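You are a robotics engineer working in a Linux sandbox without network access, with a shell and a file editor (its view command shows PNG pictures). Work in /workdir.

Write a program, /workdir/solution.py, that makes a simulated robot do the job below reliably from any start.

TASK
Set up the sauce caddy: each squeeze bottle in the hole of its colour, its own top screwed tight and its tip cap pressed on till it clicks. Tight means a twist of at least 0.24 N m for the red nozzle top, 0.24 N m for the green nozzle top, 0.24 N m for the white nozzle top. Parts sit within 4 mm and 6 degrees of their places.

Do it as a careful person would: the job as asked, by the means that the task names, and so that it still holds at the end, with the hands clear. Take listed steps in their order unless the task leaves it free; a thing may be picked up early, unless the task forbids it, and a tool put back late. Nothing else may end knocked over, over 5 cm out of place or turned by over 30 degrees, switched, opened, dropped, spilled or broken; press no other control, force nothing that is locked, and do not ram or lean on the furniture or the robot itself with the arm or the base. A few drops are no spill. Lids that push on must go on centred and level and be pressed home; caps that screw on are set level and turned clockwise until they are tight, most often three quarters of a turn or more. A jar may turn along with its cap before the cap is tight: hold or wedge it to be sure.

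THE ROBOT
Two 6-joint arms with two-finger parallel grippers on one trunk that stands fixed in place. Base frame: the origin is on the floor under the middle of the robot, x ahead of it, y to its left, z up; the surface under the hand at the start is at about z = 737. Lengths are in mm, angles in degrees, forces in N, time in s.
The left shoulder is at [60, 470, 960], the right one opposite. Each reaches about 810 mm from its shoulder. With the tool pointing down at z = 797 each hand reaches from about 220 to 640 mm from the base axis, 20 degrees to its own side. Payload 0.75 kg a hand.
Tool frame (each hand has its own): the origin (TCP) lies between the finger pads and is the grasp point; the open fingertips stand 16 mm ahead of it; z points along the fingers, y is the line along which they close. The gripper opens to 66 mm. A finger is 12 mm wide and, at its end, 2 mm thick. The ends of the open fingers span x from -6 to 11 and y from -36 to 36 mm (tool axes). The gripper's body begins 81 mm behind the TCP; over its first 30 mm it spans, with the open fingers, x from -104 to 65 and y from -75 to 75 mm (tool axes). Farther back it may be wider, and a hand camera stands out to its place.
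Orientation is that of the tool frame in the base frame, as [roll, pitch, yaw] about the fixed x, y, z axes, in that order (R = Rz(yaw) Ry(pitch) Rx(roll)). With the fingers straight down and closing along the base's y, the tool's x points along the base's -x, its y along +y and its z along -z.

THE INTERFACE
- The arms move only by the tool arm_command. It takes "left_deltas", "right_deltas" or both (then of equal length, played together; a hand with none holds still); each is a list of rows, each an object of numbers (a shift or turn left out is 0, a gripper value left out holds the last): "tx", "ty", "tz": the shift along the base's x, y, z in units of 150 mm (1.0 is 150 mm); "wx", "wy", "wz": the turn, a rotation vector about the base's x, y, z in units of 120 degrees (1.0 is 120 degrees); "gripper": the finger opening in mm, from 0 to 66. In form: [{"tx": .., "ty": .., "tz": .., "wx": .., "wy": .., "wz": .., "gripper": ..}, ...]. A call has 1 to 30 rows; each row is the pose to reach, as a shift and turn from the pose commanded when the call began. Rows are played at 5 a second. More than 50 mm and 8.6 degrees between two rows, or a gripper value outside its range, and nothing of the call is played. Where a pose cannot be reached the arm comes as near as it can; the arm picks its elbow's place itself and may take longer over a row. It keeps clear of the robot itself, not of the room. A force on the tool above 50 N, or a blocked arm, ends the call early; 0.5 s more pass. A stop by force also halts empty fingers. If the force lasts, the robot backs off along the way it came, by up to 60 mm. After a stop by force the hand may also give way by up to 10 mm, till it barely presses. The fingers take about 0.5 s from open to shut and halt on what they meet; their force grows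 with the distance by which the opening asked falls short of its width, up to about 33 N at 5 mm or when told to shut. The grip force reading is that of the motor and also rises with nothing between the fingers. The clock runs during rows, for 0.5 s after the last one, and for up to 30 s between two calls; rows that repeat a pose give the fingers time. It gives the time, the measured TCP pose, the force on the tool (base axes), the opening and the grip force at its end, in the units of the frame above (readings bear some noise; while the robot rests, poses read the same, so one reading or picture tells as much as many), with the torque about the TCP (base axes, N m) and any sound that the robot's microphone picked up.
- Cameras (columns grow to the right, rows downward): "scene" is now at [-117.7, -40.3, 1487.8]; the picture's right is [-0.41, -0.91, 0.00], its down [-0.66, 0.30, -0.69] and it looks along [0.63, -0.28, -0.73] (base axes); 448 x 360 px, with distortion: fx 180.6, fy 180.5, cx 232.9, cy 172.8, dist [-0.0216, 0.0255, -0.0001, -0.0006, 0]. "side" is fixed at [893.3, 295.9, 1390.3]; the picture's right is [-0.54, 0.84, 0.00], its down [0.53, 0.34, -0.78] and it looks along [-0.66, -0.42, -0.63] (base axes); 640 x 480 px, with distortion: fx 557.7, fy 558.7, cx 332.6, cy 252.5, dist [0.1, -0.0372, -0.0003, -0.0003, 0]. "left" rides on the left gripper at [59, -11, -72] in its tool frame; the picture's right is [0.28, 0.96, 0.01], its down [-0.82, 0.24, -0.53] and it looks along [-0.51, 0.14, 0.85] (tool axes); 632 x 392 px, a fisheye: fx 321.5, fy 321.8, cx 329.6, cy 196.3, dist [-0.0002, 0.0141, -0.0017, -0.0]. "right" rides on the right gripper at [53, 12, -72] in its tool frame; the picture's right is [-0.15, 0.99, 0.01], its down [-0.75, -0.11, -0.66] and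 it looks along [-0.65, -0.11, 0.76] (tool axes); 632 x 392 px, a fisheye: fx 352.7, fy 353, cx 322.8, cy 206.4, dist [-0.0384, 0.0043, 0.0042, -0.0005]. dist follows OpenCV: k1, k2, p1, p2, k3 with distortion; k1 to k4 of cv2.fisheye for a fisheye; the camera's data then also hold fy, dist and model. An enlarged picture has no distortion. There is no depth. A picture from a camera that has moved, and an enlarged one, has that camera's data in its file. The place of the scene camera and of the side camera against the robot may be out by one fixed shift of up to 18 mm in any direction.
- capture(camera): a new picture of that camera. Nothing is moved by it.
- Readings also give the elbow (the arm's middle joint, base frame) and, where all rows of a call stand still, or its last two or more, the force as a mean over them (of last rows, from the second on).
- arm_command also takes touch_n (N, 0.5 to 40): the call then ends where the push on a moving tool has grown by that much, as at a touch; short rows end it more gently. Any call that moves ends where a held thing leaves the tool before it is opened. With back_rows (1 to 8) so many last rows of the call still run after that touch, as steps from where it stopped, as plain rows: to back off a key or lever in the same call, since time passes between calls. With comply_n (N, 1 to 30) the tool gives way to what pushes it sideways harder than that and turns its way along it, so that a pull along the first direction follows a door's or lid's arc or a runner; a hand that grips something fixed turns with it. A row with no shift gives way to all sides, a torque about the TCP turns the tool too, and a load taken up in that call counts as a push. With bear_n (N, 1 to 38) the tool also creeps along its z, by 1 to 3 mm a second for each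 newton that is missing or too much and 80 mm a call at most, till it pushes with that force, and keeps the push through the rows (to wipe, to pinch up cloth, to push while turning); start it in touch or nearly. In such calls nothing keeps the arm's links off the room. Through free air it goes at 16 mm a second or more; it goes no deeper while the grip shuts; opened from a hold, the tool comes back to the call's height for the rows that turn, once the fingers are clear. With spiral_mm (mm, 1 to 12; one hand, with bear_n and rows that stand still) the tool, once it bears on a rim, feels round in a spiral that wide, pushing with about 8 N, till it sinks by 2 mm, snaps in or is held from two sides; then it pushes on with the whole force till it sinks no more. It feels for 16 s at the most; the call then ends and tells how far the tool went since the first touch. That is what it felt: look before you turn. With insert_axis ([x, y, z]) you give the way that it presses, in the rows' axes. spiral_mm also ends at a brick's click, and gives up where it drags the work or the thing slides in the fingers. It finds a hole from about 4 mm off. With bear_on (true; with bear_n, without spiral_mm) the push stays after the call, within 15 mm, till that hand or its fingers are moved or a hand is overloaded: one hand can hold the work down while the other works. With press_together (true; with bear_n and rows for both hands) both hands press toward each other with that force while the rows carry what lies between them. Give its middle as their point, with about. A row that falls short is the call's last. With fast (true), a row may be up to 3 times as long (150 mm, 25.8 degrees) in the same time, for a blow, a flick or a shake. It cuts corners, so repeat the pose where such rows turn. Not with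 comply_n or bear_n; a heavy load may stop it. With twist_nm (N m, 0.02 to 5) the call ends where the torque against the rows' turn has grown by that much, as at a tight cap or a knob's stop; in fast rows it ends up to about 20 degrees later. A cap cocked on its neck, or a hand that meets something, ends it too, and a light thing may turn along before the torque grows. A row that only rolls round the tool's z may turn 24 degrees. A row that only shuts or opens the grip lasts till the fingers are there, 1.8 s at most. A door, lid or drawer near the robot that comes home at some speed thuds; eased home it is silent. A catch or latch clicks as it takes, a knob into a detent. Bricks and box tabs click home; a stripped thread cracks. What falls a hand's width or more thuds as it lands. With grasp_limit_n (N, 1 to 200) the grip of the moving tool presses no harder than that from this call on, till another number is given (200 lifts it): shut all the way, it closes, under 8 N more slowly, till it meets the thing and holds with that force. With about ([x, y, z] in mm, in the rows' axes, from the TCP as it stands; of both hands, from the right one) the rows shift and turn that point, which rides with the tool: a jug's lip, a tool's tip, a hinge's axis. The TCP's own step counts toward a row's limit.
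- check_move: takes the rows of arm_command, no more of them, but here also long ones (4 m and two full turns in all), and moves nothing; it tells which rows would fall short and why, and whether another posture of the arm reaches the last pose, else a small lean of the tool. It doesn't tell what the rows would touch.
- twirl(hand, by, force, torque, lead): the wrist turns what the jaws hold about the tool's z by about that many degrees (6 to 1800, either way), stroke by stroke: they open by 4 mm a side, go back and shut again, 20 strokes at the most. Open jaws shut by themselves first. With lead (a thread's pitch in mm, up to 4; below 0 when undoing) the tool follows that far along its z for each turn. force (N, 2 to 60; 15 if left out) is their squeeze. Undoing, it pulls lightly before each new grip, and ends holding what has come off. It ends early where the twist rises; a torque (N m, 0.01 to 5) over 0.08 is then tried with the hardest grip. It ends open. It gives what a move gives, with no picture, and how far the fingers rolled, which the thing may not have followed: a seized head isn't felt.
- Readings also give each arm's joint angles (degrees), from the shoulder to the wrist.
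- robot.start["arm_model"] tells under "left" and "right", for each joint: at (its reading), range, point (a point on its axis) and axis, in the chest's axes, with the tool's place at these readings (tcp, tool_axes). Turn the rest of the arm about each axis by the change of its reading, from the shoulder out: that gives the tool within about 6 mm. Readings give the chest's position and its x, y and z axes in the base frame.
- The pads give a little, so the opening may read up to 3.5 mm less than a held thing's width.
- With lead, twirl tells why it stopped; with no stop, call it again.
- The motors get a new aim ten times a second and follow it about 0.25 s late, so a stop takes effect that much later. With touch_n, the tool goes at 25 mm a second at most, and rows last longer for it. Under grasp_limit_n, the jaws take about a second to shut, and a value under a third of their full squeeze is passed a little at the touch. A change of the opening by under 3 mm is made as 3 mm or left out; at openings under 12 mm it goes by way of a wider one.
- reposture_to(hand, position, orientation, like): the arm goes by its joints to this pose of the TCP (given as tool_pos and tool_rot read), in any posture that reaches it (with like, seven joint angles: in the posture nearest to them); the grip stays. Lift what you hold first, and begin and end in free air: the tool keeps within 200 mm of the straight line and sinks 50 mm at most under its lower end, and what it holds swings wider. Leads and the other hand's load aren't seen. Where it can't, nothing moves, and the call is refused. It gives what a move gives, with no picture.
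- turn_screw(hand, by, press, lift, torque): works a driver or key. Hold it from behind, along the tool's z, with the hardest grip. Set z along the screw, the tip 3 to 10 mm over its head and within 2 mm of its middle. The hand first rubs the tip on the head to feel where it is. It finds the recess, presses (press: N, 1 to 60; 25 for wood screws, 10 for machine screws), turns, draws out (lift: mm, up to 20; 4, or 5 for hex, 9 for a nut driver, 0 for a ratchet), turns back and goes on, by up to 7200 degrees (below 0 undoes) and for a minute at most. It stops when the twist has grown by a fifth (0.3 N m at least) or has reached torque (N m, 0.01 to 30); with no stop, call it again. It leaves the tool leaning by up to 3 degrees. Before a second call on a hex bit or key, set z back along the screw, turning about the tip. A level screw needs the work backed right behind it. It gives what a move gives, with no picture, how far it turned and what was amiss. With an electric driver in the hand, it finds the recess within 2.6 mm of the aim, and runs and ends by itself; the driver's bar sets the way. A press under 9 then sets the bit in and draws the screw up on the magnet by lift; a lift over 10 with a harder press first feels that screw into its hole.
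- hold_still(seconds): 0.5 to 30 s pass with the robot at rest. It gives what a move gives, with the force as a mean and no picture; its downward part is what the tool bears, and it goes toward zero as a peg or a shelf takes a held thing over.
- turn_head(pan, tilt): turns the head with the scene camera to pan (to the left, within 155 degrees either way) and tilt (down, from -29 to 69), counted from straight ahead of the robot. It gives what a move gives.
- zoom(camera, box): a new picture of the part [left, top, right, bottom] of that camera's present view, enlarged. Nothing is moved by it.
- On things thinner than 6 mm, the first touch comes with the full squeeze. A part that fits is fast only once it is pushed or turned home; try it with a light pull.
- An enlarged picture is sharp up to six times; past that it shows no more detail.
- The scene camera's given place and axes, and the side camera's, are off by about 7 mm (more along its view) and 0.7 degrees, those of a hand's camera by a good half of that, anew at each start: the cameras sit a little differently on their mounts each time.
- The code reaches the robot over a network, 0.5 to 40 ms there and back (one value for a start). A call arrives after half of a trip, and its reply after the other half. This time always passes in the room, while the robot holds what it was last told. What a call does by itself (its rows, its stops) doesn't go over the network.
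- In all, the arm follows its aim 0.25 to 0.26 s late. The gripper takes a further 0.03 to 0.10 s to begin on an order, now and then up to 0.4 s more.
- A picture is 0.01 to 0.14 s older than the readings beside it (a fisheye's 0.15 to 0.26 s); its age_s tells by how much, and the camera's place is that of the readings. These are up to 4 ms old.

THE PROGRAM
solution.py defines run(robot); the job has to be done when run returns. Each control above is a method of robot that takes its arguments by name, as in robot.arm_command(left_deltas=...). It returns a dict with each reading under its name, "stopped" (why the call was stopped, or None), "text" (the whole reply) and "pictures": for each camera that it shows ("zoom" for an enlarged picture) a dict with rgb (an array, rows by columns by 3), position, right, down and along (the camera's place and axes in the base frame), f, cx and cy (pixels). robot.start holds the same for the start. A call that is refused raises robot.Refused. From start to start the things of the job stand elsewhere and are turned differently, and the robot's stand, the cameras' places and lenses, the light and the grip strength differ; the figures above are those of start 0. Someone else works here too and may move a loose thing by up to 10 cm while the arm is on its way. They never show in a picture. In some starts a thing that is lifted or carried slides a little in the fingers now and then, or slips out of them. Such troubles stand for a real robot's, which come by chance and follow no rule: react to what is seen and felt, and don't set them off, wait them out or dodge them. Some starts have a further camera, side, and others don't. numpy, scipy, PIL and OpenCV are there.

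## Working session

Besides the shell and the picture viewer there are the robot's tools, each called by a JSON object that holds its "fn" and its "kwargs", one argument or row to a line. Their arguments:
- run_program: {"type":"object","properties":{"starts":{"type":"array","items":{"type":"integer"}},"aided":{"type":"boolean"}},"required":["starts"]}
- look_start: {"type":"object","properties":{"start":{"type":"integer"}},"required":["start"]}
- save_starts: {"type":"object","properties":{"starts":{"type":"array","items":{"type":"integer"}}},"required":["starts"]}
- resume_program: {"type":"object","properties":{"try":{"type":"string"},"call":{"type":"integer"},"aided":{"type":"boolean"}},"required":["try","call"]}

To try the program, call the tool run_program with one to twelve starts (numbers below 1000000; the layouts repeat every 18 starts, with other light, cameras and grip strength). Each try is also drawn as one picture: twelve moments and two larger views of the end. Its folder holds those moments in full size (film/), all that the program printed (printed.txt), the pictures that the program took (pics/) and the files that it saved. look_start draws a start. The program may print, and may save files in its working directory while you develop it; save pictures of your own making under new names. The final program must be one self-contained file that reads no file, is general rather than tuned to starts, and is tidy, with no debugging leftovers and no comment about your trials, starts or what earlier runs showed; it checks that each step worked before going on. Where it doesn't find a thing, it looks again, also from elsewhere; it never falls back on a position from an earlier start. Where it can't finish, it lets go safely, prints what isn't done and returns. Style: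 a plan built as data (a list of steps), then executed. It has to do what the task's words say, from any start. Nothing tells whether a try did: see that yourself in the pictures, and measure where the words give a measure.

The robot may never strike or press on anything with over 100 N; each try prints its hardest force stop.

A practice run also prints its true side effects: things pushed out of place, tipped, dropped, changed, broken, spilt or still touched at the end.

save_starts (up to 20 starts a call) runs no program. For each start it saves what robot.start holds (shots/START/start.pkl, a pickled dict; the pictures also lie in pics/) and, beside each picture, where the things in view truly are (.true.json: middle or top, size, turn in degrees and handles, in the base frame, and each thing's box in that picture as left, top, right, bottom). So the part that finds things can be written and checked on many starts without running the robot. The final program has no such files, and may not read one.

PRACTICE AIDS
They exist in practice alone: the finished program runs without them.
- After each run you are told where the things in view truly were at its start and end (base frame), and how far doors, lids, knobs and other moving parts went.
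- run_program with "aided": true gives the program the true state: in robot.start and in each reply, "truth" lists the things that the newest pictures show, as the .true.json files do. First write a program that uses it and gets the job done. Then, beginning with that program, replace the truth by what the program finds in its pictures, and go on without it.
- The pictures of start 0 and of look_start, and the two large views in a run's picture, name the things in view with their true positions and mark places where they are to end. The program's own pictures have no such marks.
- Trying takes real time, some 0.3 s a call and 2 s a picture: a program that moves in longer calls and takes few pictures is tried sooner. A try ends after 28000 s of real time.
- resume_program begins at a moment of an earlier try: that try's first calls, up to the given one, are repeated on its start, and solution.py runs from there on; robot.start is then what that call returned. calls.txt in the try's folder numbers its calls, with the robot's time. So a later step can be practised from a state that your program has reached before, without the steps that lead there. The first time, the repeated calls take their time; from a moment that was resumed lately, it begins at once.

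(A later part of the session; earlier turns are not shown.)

```bash
cd /workdir && cat dev/src/60_rig.py dev/src/70_plan.py
```

```text
# ---------------------------------------------------------------- moving and looking

TABLE_HEIGHT = 737.0  # roughly; the true height is measured


class Trouble(Exception):
    """A step did not work out."""


def centred(shape, pose):
    return Pose(pose(shape.middle), pose.R)


def stretched(across, along, axis):
    """Covariance with one spread across an axis and another along it."""
    return across ** 2 * np.eye(3) + (along ** 2 - across ** 2) * np.outer(axis, axis)


def stacked(shift, tilt):
    return np.block([[shift, np.zeros((3, 3))], [np.zeros((3, 3)), tilt]])


class Rig:
    """The robot with its estimate of itself and of the things."""
    JOINT_ERROR, JOINT_PLAY = np.array([1.3, 0.6, 0.6, 3.2, 1.6, 2.6]), np.array([0.04, 0.05, 0.08, 0.15, 0.15, 0.15])

    def __init__(self, robot):
        self.robot, self.belief, self.things = robot, Belief(), []
        self.left, self.right = self.arms = Arm("left", robot.start), Arm("right", robot.start)
        self.head = View(robot.start["pictures"]["scene"])
        self.floor, self.clicks = Thing("face of the board", None), 0
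        self.belief.put(self.floor, Pose([440, 0, TABLE_HEIGHT + BOARD[2]]), [0.01, 0.01, 10, 0.4, 0.4, 0.01])
        self.belief.put("scene", Pose(), [9, 9, 12, 0.6, 0.6, 0.6])
        for arm in self.arms:
            self.belief.put((arm, "error"), np.zeros(6), self.JOINT_ERROR)
            self.belief.put((arm, "play"), np.zeros(6), self.JOINT_PLAY)
            self.belief.put((arm, "mount"), Pose(), [2.5, 2.5, 7, 0.25, 0.25, 0.25])

    def other(self, arm):
        return self.left if arm is self.right else self.right

    # where things truly are

    def error(self, arm):
        return self.belief[arm, "error"] + self.belief[arm, "play"]

    def posture(self, arm):
        return arm.q + self.error(arm)

    def pose(self, item):
        """The estimated true pose of an arm's tool or of a thing."""
        if item is None:
            return Pose()
        if isinstance(item, Arm):
            return item.tool(self.posture(item))
        return self.pose(item.parent) @ self.belief[item]

    def relative(self, thing, base):
        return self.pose(base).inv @ self.pose(thing)

    def camera(self, arm):
        """The estimated true pose of an arm's camera, or of the scene camera for None."""
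        if arm is None:
            return self.head.pose @ self.belief["scene"]
        return self.pose(arm) @ arm.mount @ self.belief[arm, "mount"]

    def place(self, thing, parent, pose, spread):
        """Starts the estimate of a thing afresh, from its pose in the parent's frame."""
        thing.parent, thing.known = parent, True
        self.belief.put(thing, pose, np.full(6, 0.01))
        self.unsettle(thing, spread[:3], spread[3:])

    def hand_over(self, thing, parent, shift=0.5, tilt=1.0):
        """From now on the thing moves with another parent."""
        self.belief.rebase(thing, lambda: self.pose(parent).inv @ self.pose(thing))
        thing.parent = parent
        self.unsettle(thing, shift, tilt)

    def unsettle(self, thing, shift, tilt):
        """The thing may have shifted along the room's axes, and turned about its middle."""
        lever = np.eye(6)
        lever[:3, 3:] = np.cross(self.belief[thing].R @ thing.shape.middle, np.eye(3)).T * math.pi / 180
        lever = lever @ stacked(*[self.pose(thing.parent).R.T] * 2)
        self.belief.loosen(thing, lever @ np.diag(np.square(np.r_[np.ones(3) * shift, np.ones(3) * tilt])) @ lever.T)

    # moving

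    def call(self, control, **arguments):
        reply = getattr(self.robot, control)(**arguments)
        self.clicks += any(sound in str(reply.get("heard")) for sound in ("snap", "click"))
        for arm in self.arms:
            before = arm.q
            arm.read(reply)
            self.belief.fade((arm, "play"), np.exp(-np.abs(arm.q - before) / 3), self.JOINT_PLAY)
        return reply

    def command(self, arm, steps, opening=None, **options):
        """Plays rows, each a shift and turn from the present aim."""
        rows = [dict(zip(("tx", "ty", "tz", "wx", "wy", "wz"), map(float, step / np.repeat([150, 120], 3))))
                for step in steps]
        if opening is not None:
            rows[0]["gripper"] = float(opening)
        reply = self.call("arm_command", **{arm.side + "_deltas": rows}, **options)
        if reply["stopped"]:
            arm.lead = arm.softness(arm.q)[0]
        return reply

    def grip(self, arm, opening, **options):
        return self.command(arm, np.zeros((2, 6)), opening, **options)

    def follow(self, arm, path, **options):
        """Takes the arm through true postures; gives the last reply."""
        aims = arm.aims([q - self.error(arm) for q in path])
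        start, poses = arm.tool(aims[0]), []
        for a, b in zip(aims, aims[1:]):
            gap = arm.tool(a).gap(arm.tool(b))
            count = int(max(norm(gap[:3]) / 42, norm(gap[3:]) / 7.5)) + 1
            poses += [arm.tool(q) for q in np.linspace(a, b, count + 1)[1:]]
        poses.append(poses[-1])
        before = arm.q
        for mark in range(0, len(poses), 30):
            reply = self.command(arm, [start.gap(pose) for pose in poses[mark:mark + 30]], **options)
            start = poses[mark:mark + 30][-1]
            if reply["stopped"]:
                return reply
        arm.note_move(before, aims[-1])
        return reply

    def line(self, arm, start, pose, step=8.0):
        """Postures along the straight way from a posture to a pose, or None if the arm can't go there."""
        here, path = arm.tool(start), [start]
        gap = here.gap(pose)
        count = int(max(norm(gap[:3]) / step, norm(gap[3:]) * 4 / step)) + 1
        for share in np.arange(1, count + 1) / count:
            q = arm.nearest(here.nudged(share * gap), path[-1])
            if q is None or np.abs(q - path[-1]).max() > 12 + step:
                return None
            path.append(q)
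        return path[1:]

    def glide(self, arm, pose, step=8.0, **options):
        path = self.line(arm, self.posture(arm), pose, step)
        if path is None:
            raise Trouble(f"the {arm.side} arm can't reach that far")
        return self.follow(arm, path, **options)

    def trace(self, arm, poses):
        """Takes the tool through poses that lie close together, one a row."""
        path = [self.posture(arm)]
        for pose in poses:
            path += self.line(arm, path[-1], pose) or [None]
            if path[-1] is None:
                raise Trouble(f"the {arm.side} arm can't reach that far")
        return self.follow(arm, path[1:])

    def settle(self, arm, pose, across, along, tilt, axis=None, point=(0, 0, 0), tries=6):
        """Brings a point of the tool to within some slack of its goal, moving only the joints that help.

        The slack grows with each try, and has doubled after `tries`."""
        axis = pose.axis if axis is None else axis
        weigh = stacked(stretched(across ** -0.5, along ** -0.5, axis), stretched(tilt ** -0.5, 0.6, axis))
        for done in range(2 * tries + 1):
            q = self.posture(arm)
            miss = weigh @ (arm.tool(q) @ Pose(point)).gap(pose @ Pose(point))
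            if norm(miss) < 1 + (done / tries) ** 3 or done == 2 * tries:
                return norm(miss)
            plans, slope = [], weigh @ arm.slope(q, point)
            for used in list(product((0, 1), repeat=6))[1:]:
                step = np.linalg.solve((slope * used).T @ (slope * used) + 0.02 * np.eye(6), (slope * used).T @ miss)
                step = np.where(np.abs(step) > arm.SCATTER / 2, step, 0)
                plans.append((norm(slope @ step - miss) ** 2 + norm(slope * (step != 0) * arm.SCATTER) ** 2
                              + 99 * (not step.any()), step))
            step = min(plans, key=lambda plan: plan[0])[1]
            run_up = np.sign(step) * np.where(np.abs(step) < 3 * arm.SCATTER, 3 * arm.SCATTER, 0)
            self.follow(arm, [q - run_up] * 2 * bool(run_up.any()) + [q + step] * 2)

    def relax(self, arm, opening=None, **options):
        """Takes the leads off, so that friction holds the joints where they are; may work the fingers too."""
        aim = arm.aim
        arm.lead = np.zeros(6)
        return self.command(arm, [arm.tool(aim).gap(arm.tool(arm.aim))] * 2, opening, **options)

    def roll(self, arm, degrees, push=0.0):
        """Turns the hand about its own axis, pushing down if asked to; gives the twist that it feels."""
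        start, rows = arm.tool(arm.aim), int(abs(degrees) / 23) + 1
        arm.lead = arm.lead + arm.strain(arm.q, -push * Z)
        pushed = arm.tool(arm.aim)
        steps = [start.gap(pushed @ Pose(R=rz(degrees * min(i / rows, 1)))) for i in range(not push, rows + 3)]
        return self.command(arm, steps)[arm.side + "_torque"][2]

    # looking

    def picture(self, arm, point=None, radius=None):
        """A picture from an arm's camera or the scene camera, enlarged about a point if one is given."""
        name, lens = (arm.side, arm.lens) if arm else ("scene", self.head)
        pose = self.camera(arm)
        if point is not None:
            at = lens.pose(pose.inv(point))
            half = np.clip(radius * lens.scale(at), lens.size[0] / 12, None) * np.array([1, 1 if arm else 0.8])
            middle = np.clip(lens.project(at), np.minimum(half, lens.size / 2), np.maximum(lens.size - half, lens.size / 2))
        if point is None or half[0] > 0.3 * lens.size[0]:
            return View(self.robot.capture(camera=name)["pictures"][name], pose, arm)
        box = [int(round(v)) for v in np.r_[middle - half, middle + half]]
        return View(self.robot.zoom(camera=name, box=box)["pictures"]["zoom"], pose, arm)

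    def doubt(self, arm, shape, where):
        """Covariance, in the room's axes, of a shape's middle and turn as a camera will find them."""
        axes = stacked(*[self.camera(arm).R] * 2)
        return axes @ self.belief.doubt(lambda: self.camera(arm).inv @ centred(shape, where())) @ axes.T

    def measure(self, view, shape, colour, where, covers=(), least=0.42, gate=5.0, spread=None):
        """Fits a shape near where it should be and takes the result in; gives the fit, or None."""
        view.pose = self.camera(view.arm)
        doubt = spread ** 2 * np.eye(6) if spread else self.doubt(view.arm, shape, where)
        fit = locate(view, shape, colour, where(), doubt, covers)
        if fit.score < least:
            return None
        seen = view.pose.inv @ centred(shape, fit.pose)
        blur = norm(seen.p) / view.focal[0]
        depth = (0.002 + 0.25 * (blur + 0.6) / min(shape.size, 100)) * norm(seen.p)
        floor = stacked(stretched(0.08 + 0.15 * blur, depth, unit(seen.p)),
                        (0.15 + 15 * blur / shape.size) ** 2 * np.eye(3))
        axes = stacked(*[view.pose.R] * 2)
        info = axes.T @ fit.info @ axes
        surprise = self.belief.observe(lambda: self.camera(view.arm).inv @ centred(shape, where()), seen,
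                                       np.linalg.solve(np.eye(6) + info @ floor, info), gate)
        return fit if surprise <= gate else None

    def whole(self, thing):
        """A thing and the parts that are fast on it."""
        return [thing] + [part for other in self.things if other.fastened and other.parent is thing
                          for part in self.whole(other)]

    def figure(self, thing):
        parts = [(part.shape, self.relative(part, thing)) for part in self.whole(thing)]
        return Joined(parts) if parts[1:] else thing.shape

    def covers(self, thing):
        """What may hide a part of a thing."""
        others = [other for other in self.things if other.known and other not in self.whole(thing)]
        return [(other.shape, self.pose(other)) for other in others] \
            + [(Fingers(arm.opening), self.pose(arm)) for arm in self.arms]

    def in_view(self, arm, thing, posture):
        """How many points of a thing's contour an arm's camera would see from a posture."""
        now, arm.q = arm.q, posture - self.error(arm)
        lens, frame = arm.lens, arm.lens.pose @ self.camera(arm).inv
        covers = [(shape, frame @ pose) for shape, pose in self.covers(thing)]
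        arm.q = now
        return lens.shows(lens.trace(thing.shape.contour(frame @ self.pose(thing), lens.eye), covers)[1], 12).sum()

    def check(self, view, thing, **options):
        """Measures a thing in a picture that is already taken."""
        return self.measure(view, self.figure(thing), thing.colour, lambda: self.pose(thing), self.covers(thing),
                            **options)

    def sight(self, arm, thing, **options):
        """Takes an enlarged picture of a thing and measures it there."""
        shape = self.figure(thing)
        spread = math.sqrt(np.linalg.eigvalsh(self.doubt(arm, shape, lambda: self.pose(thing))[:3, :3])[-1])
        view = self.picture(arm, self.pose(thing)(shape.middle), 0.55 * shape.size + 2.5 * spread + 3)
        return self.check(view, thing, **options)

    def sight_fingers(self, arm):
        """Finds how the camera truly sits on its hand."""
        view = self.picture(arm, self.pose(arm)(5 * Z), arm.opening / 2 + 16)
        return self.measure(view, Fingers(arm.opening), "dark", lambda: self.pose(arm), least=0.6)


# ---------------------------------------------------------------- room to move

class Solid:
    """A box, or a cylinder about z, between two corners in some frame."""

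    def __init__(self, frame, low, high, round_=False, pad=0.0):
        self.pose = frame @ Pose(np.add(low, high) / 2)
        self.half, self.round = np.abs(np.subtract(high, low)) / 2 + pad, round_

    def distance(self, points):
        local = np.abs((points - self.pose.p) @ self.pose.R)
        over = local - self.half
        if self.round:
            over[..., 0], over[..., 1] = np.hypot(local[..., 0], local[..., 1]) - self.half[0], -1e3
        return np.linalg.norm(np.maximum(over, 0), axis=-1) + np.minimum(over.max(-1), 0)


def skin(low, high, spacing):
    """Points all over the surface of a box."""
    grid = np.array(list(product(*[np.linspace(a, b, int((b - a) / spacing) + 2) for a, b in zip(low, high)])))
    return grid[((grid == low) | (grid == high)).any(1)]


class Planner(Rig):
    """Finds postures and ways that keep the arms clear of everything."""
    BODY = [((-42, -76, -120), (32, 76, -78)), ((-112, -24, -138), (-42, 24, -92)), ((32, -26, -110), (68, 26, -60)),
            ((-36, -38, -224), (36, 38, -120))]
    FOREARM = (-30, -34, -30), (30, 34, 300)
    STAND = [((-260, -620, 0), (186, 620, 838), False), ((-270, -40, 830), (-190, 40, 1500), True),
             ((-30, 380, 830), (150, 560, 1010), True), ((-30, -560, 830), (150, -380, 1010), True)]
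    BODY_POINTS, FOREARM_POINTS = np.vstack([skin(*box, 30) for box in BODY]), skin(*FOREARM, 45)
    FINGER_POINTS = np.linspace(Fingers.CORNERS[:-1], Fingers.CORNERS[1:], 3).reshape(-1, 3)

    def __init__(self, robot):
        super().__init__(robot)
        self.furniture = [Solid(Pose(), (140, -900, 0), (1000, 900, TABLE_HEIGHT + 165))]
        self.chance, self.whim = np.random.default_rng(0), 0.0  # the whim varies the choices after a failure
        self.caution = 0.0  # more room round the things, for plans that are made in advance
        self.home = {arm: arm.postures(Pose([300, 430 * arm.sign, 1130], pointing(-10 * arm.sign, 0)))[0]
                     for arm in self.arms}

    def carried(self, thing, item):
        return thing is item or thing.parent is item or (isinstance(thing.parent, Thing)
                                                         and self.carried(thing.parent, item))

    @contextmanager
    def cautious(self):
        self.caution = 3.5
        try:
            yield
        finally:
            self.caution = 0.0

    def held(self, arm):
        return next((thing for thing in self.things if thing.parent is arm), None)

    def idle(self):
        return [arm for arm in self.arms if not self.held(arm)]

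    def arm_solids(self, arm, q, opening):
        _, fore, tool = (Pose(*link) for link in arm.links(q))
        solids = [Solid(tool, *box, pad=self.caution) for box in self.BODY] + [Solid(fore, *self.FOREARM)]
        for i, side in product(range(3), ([1, 1, 1], [1, -1, 1])):
            corners = (np.vstack(Fingers.CORNERS[i:i + 2]) + Y * opening / 2) * side
            solids.append(Solid(tool, corners.min(0), corners.max(0)))
        return solids

    def obstacles(self, arm, without=()):
        """All that the arm could run into, but for some things (with what they carry) or the other arm."""
        solids = [Solid(Pose(), *solid, pad=self.caution) for solid in self.STAND] + self.furniture
        for thing in self.things:
            if thing.known and not any(self.carried(thing, item) for item in (arm, *without)):
                pad = self.caution + 3 * (thing.parent is self.floor and not thing.inspected and thing.shape is not CADDY)
                solids += [Solid(self.pose(thing), *solid, pad=pad) for solid in thing.shape.solids]
        for other in self.arms:
            if other is not arm and other not in without:
                solids += self.arm_solids(other, self.posture(other), other.opening)
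        return solids

    def load(self, arm):
        """Points on what the hand holds, in its own frame."""
        return np.vstack([np.zeros((0, 3))] + [(self.pose(arm).inv @ self.pose(thing))(thing.shape.hull)
                                               for thing in self.things if thing.known and self.carried(thing, arm)])

    def room(self, arm, postures, solids, opening=None, load=()):
        """For each posture, how near the arm and its load come to any of the solids."""
        finger = self.FINGER_POINTS + Y * (arm.opening if opening is None else opening) / 2
        hand = np.vstack([self.BODY_POINTS, finger, finger * [1, -1, 1], np.reshape(load, (-1, 3))])
        _, fore, tool = arm.links(np.atleast_2d(postures))
        points = np.concatenate([local @ R.transpose(0, 2, 1) + p[:, None]
                                 for local, (p, R) in ((hand, tool), (self.FOREARM_POINTS, fore))], 1)
        least = np.full(len(points), 60.0)
        for solid in solids:
            near = solid.distance(tool[0] - 90 * tool[1][..., 2]) < 330
            near |= solid.distance(fore[0] + 150 * fore[1][..., 2]) < 230
            if near.any():
                least[near] = np.minimum(least[near], solid.distance(points[near]).min(1))
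        return least

    def options(self, arm, pose, margin=6.0):
        """The usable postures for a pose, each with a measure of how awkward it is."""
        return [(q, max(0, 22 - abs(q[4])) + max(0, abs(q[3]) - 60) / 8 + max(0, abs(q[5]) - 100) / 15
                 + max(0, 42 - q[2]) / 2)
                for q in arm.postures(pose, margin) if abs(q[3]) < 110 and abs(q[4]) > 10]

    def sweep(self, arm, start, goal):
        """Postures from one to another. The wrist passes its straight position only with the forearm unrolled."""
        stops, path = [start, goal], []
        if start[4] * goal[4] < 0:
            for pitch in np.clip([start[4], goal[4]], -16, 16):
                q = start + (goal - start) * (pitch - start[4]) / (goal[4] - start[4])
                stops.insert(-1, q + (q[3] - self.error(arm)[3]) * np.array([0, 0, 0, -1, 0, 1]))
        for a, b in zip(stops, stops[1:]):
            path += list(np.linspace(a, b, math.ceil(np.abs((b - a) / [2.5, 2.5, 3.5, 6, 6, 7]).max()) + 1)[1:])
        return path

    def route(self, arm, goal, wanted=30.0):
        """Postures on a way to the goal that keeps `wanted` clear, or as nearly as its ends allow."""
        start, solids, load = self.posture(arm), self.obstacles(arm), self.load(arm)
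        ends = self.room(arm, [start, goal], solids, load=load)
        low, high = np.min([start, goal, arm.LOW + 15], 0), np.max([start, goal, arm.HIGH - 15], 0)
        rise = np.array([0, -1, 0, 0, 1, 0])
        ways = [[start + a * rise, goal + b * rise]
                for a, b in sorted(product((0, 7, 15, 25), repeat=2), key=sum)]
        ways += [[start + a * rise, self.home[arm], goal + b * rise] for a, b in product((0, 10, 25), repeat=2)]
        ways += [[q + self.chance.normal(size=6) * [10, 8, 12, 10, 15, 15] + 12 * rise for q in (start, goal)]
                 for _ in range(60)]
        best = -math.inf, None
        for vias in ways:
            path = [start]
            for q in [*np.clip(vias, low, high), goal]:
                path += self.sweep(arm, path[-1], q)
            tcp = arm.links(path)[2][0]
            needed = np.minimum(wanted, np.minimum(*[end - 3 + 0.15 * np.linalg.norm(tcp - tcp[i], axis=1)
                                                     for end, i in zip(ends, (0, -1))]))
            spare = ((self.room(arm, path, solids, load=load) - needed) / np.maximum(needed, 6)).min()
            best = max(best, (spare, path), key=lambda item: item[0])
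            if spare >= 0:
                break
        if best[0] < -0.5:
            raise Trouble(f"the {arm.side} arm finds no clear way")
        return best[1][1:] or [goal]

    def travel(self, arm, goal):
        reply = self.follow(arm, self.route(arm, goal))
        if np.abs(self.posture(arm) - goal).max() > 12 and not reply["stopped"]:
            q = goal - self.error(arm)
            reply = self.call("reposture_to", hand=arm.side, position=list(arm.tool(q).p),
                              orientation=to_angles(arm.tool(q).R), like=list(np.insert(q * arm.signs, 2, 0)))
            arm.lead = np.zeros(6)
        if not reply["stopped"] and 5 < norm(self.pose(arm).p - arm.tool(goal).p) < 50:
            reply = self.follow(arm, [goal])
        if reply["stopped"] or norm(self.pose(arm).p - arm.tool(goal).p) > 25:
            raise Trouble(f"the {arm.side} arm was held up on its way")

    def parked(self, arm):
        return np.abs(self.posture(arm) - self.home[arm]).max() < 10

    def park(self, arm):
        if not self.parked(arm):
            self.travel(arm, self.home[arm])

    def make_room(self, arm):
        """Parks the other arm unless it holds something."""
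        if not self.held(self.other(arm)):
            self.park(self.other(arm))

    def choose(self, arm, candidates, solids, opening, least=3.0, load=(), near=None):
        """Of (cost, poses in a row) the cheapest that can be passed with room to spare: (cost, postures) or None."""
        ranked = []
        for cost, poses in candidates:
            for q, awkward in self.options(arm, poses[0]):
                detour = 0 if near is None else np.abs(q - near).sum() / 25
                ranked.append((cost + awkward + detour + self.whim * self.chance.random(), q, poses))
        best = None
        for cost, q, poses in sorted(ranked, key=lambda item: item[0]):
            if best and cost >= best[0]:
                break
            row = [q]
            for pose in poses[1:]:
                row.append(arm.nearest(pose, row[-1], 5))
                if row[-1] is None or np.abs(row[-1] - row[-2]).max() > 50:
                    break
            else:
                between = np.linspace(row[:-1] or row, row[1:] or row, 4).reshape(-1, 6)
                room = self.room(arm, between, solids, opening, load).min()
                cost += max(0, least + 12 - room) * 1.5 + sum(max(0, 42 - q[2]) / 2 for q in row[1:2])
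                if room >= least and (not best or cost < best[0]):
                    best = cost, row
        return best
```

```bash
cd /workdir && cat dev/src/75_survey.py dev/src/80_hand.py
```

```text
# ---------------------------------------------------------------- keeping track of the things

Kit = namedtuple("Kit", "bottle top cap")
HOLE_DEPTH = CADDY.PLATE - CADDY.FLOOR


class Surveyor(Planner):
    """Finds the things, first from afar and then from near."""

    def __init__(self, robot):
        super().__init__(robot)
        self.board, self.caddy, self.holes, self.missed = None, Thing("caddy", CADDY), {}, set()
        self.kits = {colour: Kit(Thing(f"{colour} bottle", BOTTLE, colour), Thing(f"{colour} top", TOP, colour),
                                 Thing(f"{colour} cap", CAP, colour)) for colour in COLOURS}
        self.things = [self.caddy] + [thing for things in zip(*self.kits.values()) for thing in things]

    def middle(self, thing):
        return self.pose(thing)(thing.shape.middle)

    def nearest_arm(self, point):
        return min(self.arms, key=lambda arm: norm(point - arm.shoulder))

    def hole(self, bottle):
        return self.pose(self.caddy) @ Pose(self.holes[bottle.colour])

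    def in_hole(self, bottle, height):
        """Whether a bottle stands in its hole with its foot at most that high over the plate."""
        pose = self.hole(bottle).inv @ self.pose(bottle)
        return norm(pose.p[:2]) < 5 and angle(pose.axis, Z) < 6 and pose.p[2] < height

    def stowed(self, bottle):
        return bottle.known and not isinstance(bottle.parent, Arm) and self.in_hole(bottle, 5 - HOLE_DEPTH)

    def panorama(self, pan=0.0, tilt=52.0):
        self.call("turn_head", pan=pan, tilt=tilt)
        self.head = View(self.robot.capture(camera="scene")["pictures"]["scene"])
        points = np.array(list(product((320, 570), (-390, 0, 390), [self.pose(self.floor).p[2] + 20])))
        return View.stitched([self.picture(None, point, 0.25 * norm(point - self.head.eye)) for point in points])

    def survey(self, pan=0.0):
        """Looks at everything with the scene camera, and seeks afresh what has left its place."""
        view = self.panorama(pan)
        if self.board is None:
            self.furnish(view)
        while self.missed:
            self.missed.pop().known = False
        for thing in self.things:
            if not thing.fastened and not (thing.known and self.confirm(view, thing)):
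                self.seek(view, thing)
        self.furnish(view)
        return view

    def furnish(self, view):
        """Sets up the table, the board and the space behind it, where the leaflet may stand."""
        view.pose, floor = self.camera(view.arm), self.pose(self.floor)
        board = find_board(view, floor.p[2]) or self.board
        if board is None:
            raise Trouble("the board is not in sight")
        self.board = board = floor @ Pose((floor.inv(board.p)) * [1, 1, 0], rz(heading(board.R[:, 0])))
        self.furniture = [Solid(board, (-2000, -230, -100), (2000, 1000, -BOARD[2] - 5)),
                          Solid(board, (-BOARD[0], -BOARD[1], -50), (*BOARD[:2], -5))]
        back = board @ Pose([0, BOARD[1] + 20, -BOARD[2]], axis_turn(1, 2, -20))
        walls = [Solid(back, (x, 0, 0), (x + 70, 200, 300)) for x in range(-350, 350, 70)]
        self.furniture += [wall for wall in walls
                           if all(wall.distance(self.middle(thing)) > 20 for thing in self.things if thing.known)]

    def confirm(self, view, thing):
        """Whether a wide picture shows a thing where it should be."""
        view.pose = self.camera(view.arm)
        part = view.part(self.middle(thing), thing.shape.reach + 40)
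        self.unsettle(thing, [1, 1, 0.1], [0.1, 0.1, 0.5])
        return part and self.check(part, thing)

    def seek(self, view, thing):
        """Looks for a thing all over a wide picture; gives whether it is there."""
        view.pose = self.camera(view.arm)
        if thing is self.caddy:
            fit = find_caddy(view, self.board)
            if fit is None or fit.score < 0.55:
                return False
            self.holes = dict(zip(label_colours(view, fit.pose), CADDY.HOLES))
            middle = view.on_plane(view.project(fit.pose(CADDY.middle)), self.board.p[2] + CADDY.PLATE)
            pose, spread = Pose(middle - CADDY.middle, rz(heading(fit.pose.R[:, 0]))), [40, 40, 0.5, 0.1, 0.1, 4]
        else:
            others = [(other.shape, self.pose(other)) for other in self.things
                      if other.known and not self.carried(other, thing) and (other.shape, thing.shape) != (CADDY, BOTTLE)]
            merit, fit = 0, None
            for leans in RESTS[thing.shape]:
                if merit < (0.5 if thing.shape is BOTTLE else 0.35):
                    merit, fit = max((merit, fit), find_part(view, thing.shape, thing.colour, leans, self.board, others),
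                                     key=lambda item: item[0])
            if merit < (0.45 if thing.known else 0.22):
                return False
            pose, spread = self.rest_of(view, thing.shape, fit.pose)
        self.place(thing, self.floor, self.pose(self.floor).inv @ pose, spread)
        thing.inspected = False
        part = view.part(self.middle(thing), thing.shape.reach + 12)
        if not (part and self.check(part, thing, least=0.3, spread=4)):
            self.place(thing, self.floor, self.pose(self.floor).inv @ pose, np.minimum(spread, [8, 8, 8, 20, 20, 20]))
        return True

    def rest_of(self, view, shape, seen):
        """How a part that was seen from afar lies on what is below it, and how surely."""
        R, middle = settled(shape, seen.axis), seen(shape.middle)
        for _ in range(3):
            pose = resting(shape, R, support(self.board, middle))
            middle = view.on_plane(view.project(seen(shape.middle)), pose(shape.middle)[2])
        if abs((np.abs(self.board.inv(middle)[:2]) - BOARD[:2]).max()) < 14:
            return pose, [40, 40, 5, 8, 8, 20]
        return pose, [40, 40, 0.4, 0.5, 0.5, 20]

    def face(self, arm, point, distances, headings, rolls, clear):
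        """Takes an arm's camera to where it sees a point; gives whether it could."""
        ahead, candidates = heading(point - arm.shoulder), []
        for far, off, roll, tilt in product(distances, headings, rolls, range(0, 70, 10)):
            R = pointing(ahead + off, tilt, roll)
            cost = tilt / 10 + abs(off - headings[0]) / 10 + (far - distances[0]) / 20
            candidates.append((cost, [Pose(point - R @ (arm.mount.p + far * unit([-0.4, 0, 1])), R)]))
        way = self.choose(arm, candidates, self.obstacles(arm), 66, clear, near=self.posture(arm))
        if way:
            self.travel(arm, way[1][0])
        return bool(way)

    def calibrate(self, arm):
        """Learns an arm's errors from its own fingers and from views of the caddy."""
        self.make_room(arm)
        self.grip(arm, 40)
        seen, fingers = 0, False
        for off, roll in (0, 180), (-35, -80), (35, 80), (0, 0), (-20, 130), (20, -130):
            if seen < 3 and self.face(arm, self.middle(self.caddy), (280, 340, 400), (off, off - 15, off + 15), [roll], 45):
                seen += bool(self.sight(arm, self.caddy))
                fingers = fingers or self.sight_fingers(arm)
        if seen < 2:
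            self.caddy.known = False
            raise Trouble(f"the {arm.side} camera doesn't find the caddy")

    def search(self, thing):
        """Looks for a thing from above, place by place, with the hands' cameras."""
        for along in sorted((-300, -100, 100, 300), key=lambda along: along * (1 if thing.shape is BOTTLE else -1)):
            point = self.board([along, 0, 0])
            arm = self.nearest_arm(point)
            self.make_room(arm)
            if self.face(arm, point, (330, 380), (0, -30, 30), (0, 180), 45) and self.seek(self.picture(arm), thing):
                return
        raise Trouble(f"the {thing.name} is nowhere to be seen")

    def inspect(self, thing):
        """Finds from near how a part lies, and for a cap which of its ends is open."""
        arm = self.nearest_arm(self.middle(thing))
        self.make_room(arm)
        self.grip(arm, 66)
        if not self.face(arm, self.middle(thing), (170, 210, 260), (0, -30, 30, -60, 60), (0, 180), 25):
            raise Trouble(f"the {thing.name} is out of reach")
        view = self.picture(arm, self.middle(thing), thing.shape.reach + 15)
        pose, doubt = self.pose(thing), np.diag([16, 16, 9, 25, 25, 100])
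        lying = angle(pose.axis, Z) > 45
        choices = [[rz(a + b) for b in range(0, 90, 15)] for a in range(0, 360, 90)] if lying else [None]
        fit = max((locate(view, thing.shape, thing.colour, pose, doubt, self.covers(thing), turns)
                   for turns in choices), key=lambda fit: fit.score)
        for pose, spread in self.rest_of(view, thing.shape, fit.pose), (fit.pose, [3] * 6):
            self.place(thing, self.floor, self.pose(self.floor).inv @ pose, np.minimum(spread, 5))
            if self.check(view, thing, least=max(0.42, 0.85 * fit.score)):
                thing.inspected = True
                return
        self.lose(thing)

    def find_again(self, arm, thing, shift=(1.5, 1.5, 0.5), tilt=1.0):
        """Measures a thing that should not have moved much."""
        for slack in 1, 4:
            self.unsettle(thing, np.multiply(slack, shift), slack * tilt)
            if self.sight(arm, thing):
                return
        self.lose(thing)

    def find_whole(self, arm, part, slack):
        """Measures a bottle, which may have shifted and leant, by one of its parts."""
        bottle = self.kits[part.colour].bottle
        for factor in 1, 5:
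            self.unsettle(bottle, factor * slack * (1 - Z / 2), factor * slack)
            self.unsettle(part, 0.3 * (factor - 1), factor - 1)
            if self.sight(arm, part):
                return
        self.lose(part)

    def lose(self, thing):
        """Marks a thing to be sought afresh; till then its last place is kept clear."""
        self.missed.add(self.kits[thing.colour].bottle if thing.fastened else thing)
        raise Trouble(f"the {thing.name} is not where it should be")


# ---------------------------------------------------------------- taking and putting

# heights and tilts of the fingers on the part, the point of the tool that goes there, and the openings
Grip = namedtuple("Grip", "heights tilts point opening release widths force")
GRIPS = {BOTTLE: Grip((98, 85, 70), (40, 20, 55, 70, 82, 0), (1.5, 0, 0), 66, 62, (44, 56), 200),
         TOP: Grip((8,), (0, 20, 35, 60, 85), (3, 0, 10), 62, 55, (40, 48), 22),
         CAP: Grip((10,), (90, 75, 60, 45), (3.2, 0, 10), 26, 24, (10, 20), 25)}
Way = namedtuple("Way", "cost arm postures")
LIFT = 25.0
EMPTY = 4.0  # fingers that are shut farther than this hold nothing


def hold_at(shape, height, R):
    """The tool in the frame of a part that it holds."""
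    return Pose(height * Z, R) @ Pose(np.negative(GRIPS[shape].point))


def spins(pose, hold, step=10):
    """The tool poses that hold a round thing in one way, all about its axis."""
    level = pose @ Pose(R=rz(heading((X if abs(pose.axis[2]) > 0.95 else -Z) @ pose.R)))
    return [level @ Pose(R=rz(spin)) @ hold for spin in range(0, 360, step)]


def lowest_tip(tool, opening):
    tips = Fingers.CORNERS[-1] + Y * opening / 2
    return tool(np.r_[tips, tips * [1, -1, 1]])[:, 2].min()


def ground(height):
    return Solid(Pose(), (-3000, -3000, 0), (3000, 3000, height - 3))


def backed(tool, distance):
    return tool + -distance * tool.axis


def withdrawn(tool, shape):
    return backed(tool, 18 + 1.2 * shape.radius) + 12 * Z


def cheapest(ways):
    return min(filter(None, ways), key=lambda way: way[0], default=None)


class Handler(Surveyor):
    """Takes things and puts them down."""

    def hull(self, thing):
        """Points on a thing and on what it carries, in its own frame."""
        return np.vstack([(self.pose(thing).inv @ self.pose(part))(part.shape.hull)
                          for part in self.things if part.known and self.carried(part, thing)])

    def holds(self, thing, any_way=False):
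        """The ways to hold a thing, as (cost, tool in the thing's frame); `any_way` adds those that can't fit it."""
        grip, hull = GRIPS[thing.shape], self.hull(thing)
        holds = [(i + 3 * j, hold_at(thing.shape, height, pointing(0, tilt, roll)))
                 for (i, height), (j, tilt), roll in product(enumerate(grip.heights), enumerate(grip.tilts), (0, 180))]
        if any_way and thing.shape is CAP:
            holds += [(10, hold_at(CAP, 9, pointing(0, tilt, roll))) for tilt in (0, 25, 110, 135, 170) for roll in (0, 180)]
            holds += [(15, hold_at(CAP, 9, pointing(0, 90, roll))) for roll in (90, -90)]
        return [(cost, hold) for cost, hold in holds if min(Solid(hold, *box).distance(hull).min() for box in self.BODY) > 8]

    def reach_for(self, arm, shape, pose, hold, solids):
        """The best way to come up to a part, close on it and lift it: (cost, postures) or None."""
        opening, floor, candidates = GRIPS[shape].opening, underside(shape, pose), []
        for tool in spins(pose, hold):
            short = max(0, floor + 1.2 - lowest_tip(tool, opening))
            if short < max(0, -4 * tool.axis[2]) + 1e-6:
                tool = backed(tool, short / max(-tool.axis[2], 0.1))
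                candidates.append((3 * short + 40 * abs(tool.R[2, 1]),
                                   [withdrawn(tool, shape), tool, tool + LIFT * Z]))
        return self.choose(arm, candidates, solids + [ground(floor)], opening)

    def bring_to(self, arm, shape, hold, seat, depth, solids, near=None):
        """The best way to bring a held part over its seat, lower it and draw back: (cost, postures) or None."""
        candidates = [(40 * abs(tool.R[2, 1]), [tool + (depth + LIFT) * Z, tool, withdrawn(tool, shape)])
                      for tool in spins(seat, hold)]
        return self.choose(arm, candidates, solids, GRIPS[shape].release, near=near)

    def ways(self, arm, thing, seat=None, depth=0.0, any_way=False, more=(), without=()):
        """The ways in which an arm can take a thing and then bring it to a seat."""
        solids = self.obstacles(arm, [thing, *self.idle(), *without]) + list(more)
        for cost, hold in self.holds(thing, any_way):
            there = self.reach_for(arm, thing.shape, self.pose(thing), hold, solids)
            on = there and (self.bring_to(arm, thing.shape, hold, seat, depth, solids, there[1][1]) if seat else there)
            if on:
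                yield Way(cost + there[0] + on[0], arm, there[1])

    def take(self, thing, way):
        """Closes a hand on a thing."""
        arm, grip, planned, middle = way.arm, GRIPS[thing.shape], self.pose(thing), self.middle(thing)
        self.make_room(arm)
        self.grip(arm, grip.opening)
        self.travel(arm, way.postures[0])
        self.find_again(arm, thing)
        now, shift = self.pose(thing), self.middle(thing) - middle
        if norm(shift) > 15:
            raise Trouble(f"the {thing.name} has moved")
        goal = arm.tool(way.postures[1]).turned(swing(planned.axis, now.axis), middle) + shift
        goal = goal + max(0, underside(thing.shape, now) + 1.2 - lowest_tip(goal, grip.opening)) * Z
        self.glide(arm, backed(goal, 3), step=10)
        self.settle(arm, goal, 1.0, 1.2, 1.5)
        self.relax(arm)
        self.grip(arm, 0, grasp_limit_n=grip.force)
        self.expect_width(arm, thing)
        self.hand_over(thing, arm, 1.5, 3)

    def feels(self, arm, thing):
        """Whether the fingers stand as far apart as the thing is wide."""
        least, most = GRIPS[thing.shape].widths
        return least < arm.opening < most

    def expect_width(self, arm, thing):
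        if not self.feels(arm, thing):
            raise Trouble(f"the {thing.name} is not between the fingers")

    def check_hold(self, arm, thing):
        """Measures how a thing sits in the fingers; gives how far it has slid."""
        before = self.belief[thing]
        for shift, tilt, least in (1, 2, 0.6), (3, 6, 0.55), (thing.shape.size / 10, 15, 0.42):
            self.unsettle(thing, shift, tilt)
            if arm.opening > EMPTY and self.sight(arm, thing, least=least):
                return norm(self.belief[thing].p - before.p) + angle(self.belief[thing].axis, before.axis)
        raise Trouble(f"the {thing.name} has slipped")

    def fetch(self, thing, arms, seat, depth=0.0, any_way=False):
        """Takes a thing and brings it over a seat; gives the arm that did it, or None if none of them can."""
        way = cheapest(way for arm in arms for way in self.ways(arm, thing, seat, depth, any_way))
        if way:
            self.take(thing, way)
            self.lift(way.arm, thing)
            self.carry(way.arm, thing, seat, depth)
            return way.arm

    def clearance(self, thing):
        """How high a thing is over the caddy's plate or, beside the caddy, over the board."""
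        over_caddy = (np.abs(self.relative(thing, self.caddy).p[:2]) < (135, 52)).all()
        return underside(thing.shape, self.relative(thing, self.floor)) - CADDY.PLATE * over_caddy

    def raise_up(self, thing):
        self.glide(thing.parent, self.pose(thing.parent) + (LIFT - min(0, self.clearance(thing))) * Z, step=12)

    def lift(self, arm, thing):
        """Raises a held thing clear of what it stood on or in."""
        for _ in range(3):
            self.raise_up(thing)
            self.check_hold(arm, thing)
            if self.clearance(thing) > LIFT / 2:
                return

    def carry(self, arm, thing, seat, depth):
        """Brings a held thing over a seat."""
        for _ in range(3):
            way = self.bring_to(arm, thing.shape, self.belief[thing].inv, seat + 2 * Z, depth, self.obstacles(arm),
                                self.posture(arm))
            if way is None:
                break
            self.travel(arm, way[1][0])
            if self.check_hold(arm, thing) < 10:
                return
        raise Trouble(f"the {thing.name} sits badly in the fingers")

    def carrying(self, thing, place, axis):
        """The tool pose that brings a held thing's origin to a place and its axis into a direction."""
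        pose = self.pose(thing)
        return self.pose(thing.parent).turned(swing(pose.axis, axis), pose.p) + (place - pose.p)

    def let_go(self, thing, parent):
        """Opens the hand and draws it back."""
        arm = thing.parent
        opening = min(66, max(GRIPS[thing.shape].release, arm.opening + 11))
        point = self.belief[thing].inv(GRIPS[thing.shape].point)
        self.hand_over(thing, parent)
        self.relax(arm, opening, grasp_limit_n=200)
        for _ in range(2):
            self.unsettle(thing, 2, 2)
            if not self.sight(arm, thing) or abs(self.relative(thing, arm)(point)[1]) < 3.3:
                break
            self.grip(arm, 0, grasp_limit_n=8)  # a light grip frees what clings to one finger
            self.grip(arm, opening, grasp_limit_n=200)
        self.glide(arm, withdrawn(self.pose(arm), thing.shape), step=12)

    def leave(self, thing):
        """Lets go of a thing that stands or lies on the board."""
        arm, pose = thing.parent, self.pose(thing)
        self.let_go(thing, self.floor)
        pose = resting(thing.shape, settled(thing.shape, pose.axis), support(self.board, pose(thing.shape.middle)))
        self.place(thing, self.floor, self.pose(self.floor).inv @ pose, [5, 5, 0.5, 0.3, 0.3, 10])
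        return arm

    def set_down(self, thing, seat):
        """Lowers a thing that is held over a place on the board, and leaves it there."""
        arm = thing.parent
        self.glide(arm, self.carrying(thing, seat.p + 6 * Z, seat.axis))
        self.settle(arm, self.carrying(thing, seat.p + 4 * Z, seat.axis), 4, 2, 1.5, Z, self.belief[thing].p, tries=2)
        gap = underside(thing.shape, self.pose(thing)) - underside(thing.shape, seat)
        self.glide(arm, self.pose(arm) + -(gap + 1.5) * Z, step=3)
        self.find_again(self.leave(thing), thing, 0.3, 0.2)

    def free_places(self, thing, cost):
        """Places on the board with room round them, the cheapest first."""
        points = level_grid(self.board, BOARD[0] - 35, BOARD[1] - 35, 22).reshape(-1, 3)
        room = np.min([Solid(self.pose(other), *solid).distance(points + 10 * Z) for other in self.things
                       if other.known and not self.carried(other, thing) for solid in other.shape.solids], 0)
        ranked = [(cost(point) + max(0, 110 - space) / 8 + self.whim * self.chance.random(), point)
                  for point, space in zip(points, room) if space > thing.shape.radius + 22]
        return [point for total, point in sorted(ranked, key=lambda item: item[0]) if total < math.inf]

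    def seat_at(self, thing, point, arm):
        """How a part is best left at a point: upright, or a cap on its side as the arm meets it now."""
        if thing.shape is not CAP:
            return Pose(point, self.board.R)
        swivel = heading(point - arm.shoulder) - heading(self.middle(thing) - arm.shoulder)
        return resting(CAP, rz(heading(self.pose(thing).axis) + swivel) @ ry(90), point)

    def takers(self, thing, without=()):
        return [arm for arm in self.arms if next(self.ways(arm, thing, any_way=True, without=without), None)]

    def get_at(self, thing):
        """The arms that can take a thing. What lies in their way is looked at from near, and moved if need be."""
        arms = self.takers(thing)
        others = [other for other in self.things[1:] if other.known and other.parent is self.floor and other is not thing]
        for other in sorted(others, key=lambda other: norm(self.middle(other) - self.middle(thing)))[:3]:
            if not arms and self.takers(thing, [other]):
                self.inspect(other)
                if not self.takers(thing) and self.takers(other):
                    self.shift(other, self.nearest_arm(self.middle(other)))
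                arms = self.takers(thing)
        if not arms:
            raise Trouble(f"neither hand can get at the {thing.name}")
        return arms

    def shift(self, thing, toward):
        """Moves a thing to a free place where an arm takes it with ease."""
        if not thing.inspected and thing.shape is not BOTTLE:
            self.inspect(thing)
        arms = self.get_at(thing)

        def cost(point):
            spans = {arm: norm((point - arm.shoulder)[:2]) for arm in self.arms}
            return abs(spans[toward] - 420) / 20 + max(0, 900 - spans[self.other(toward)]) / 15 \
                + min((max(0, spans[arm] - 570) / 5 for arm in arms), default=0)

        for point, arm in product(self.free_places(thing, cost)[:40], arms):
            seat = self.seat_at(thing, point, arm)
            if self.fetch(thing, [arm], seat, any_way=True):
                return self.set_down(thing, seat)
        raise Trouble(f"there is no place to move the {thing.name} to")

    def put_away(self, thing):
        """Frees the hand that holds a thing."""
        arm = thing.parent
        with suppress(Trouble):
            self.check_hold(arm, thing)
        if arm.opening < EMPTY:
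            self.hand_over(thing, self.floor)
            self.belief.nudge(thing, np.r_[-max(0, self.clearance(thing)) * Z, 0, 0, 0])
            return self.missed.add(thing)
        if underside(thing.shape, self.relative(thing, self.floor)) < 6:
            return self.leave(thing)
        self.raise_up(thing)
        for point in self.free_places(thing, lambda point: norm(point - self.middle(thing)) / 20)[:60]:
            seat = self.seat_at(thing, point, arm)
            way = self.bring_to(arm, thing.shape, self.belief[thing].inv, seat + 2 * Z, 0, self.obstacles(arm),
                                self.posture(arm))
            if way:
                self.travel(arm, way[1][0])
                return self.set_down(thing, seat)
        raise Trouble(f"there is no place to put the {thing.name} down")
```

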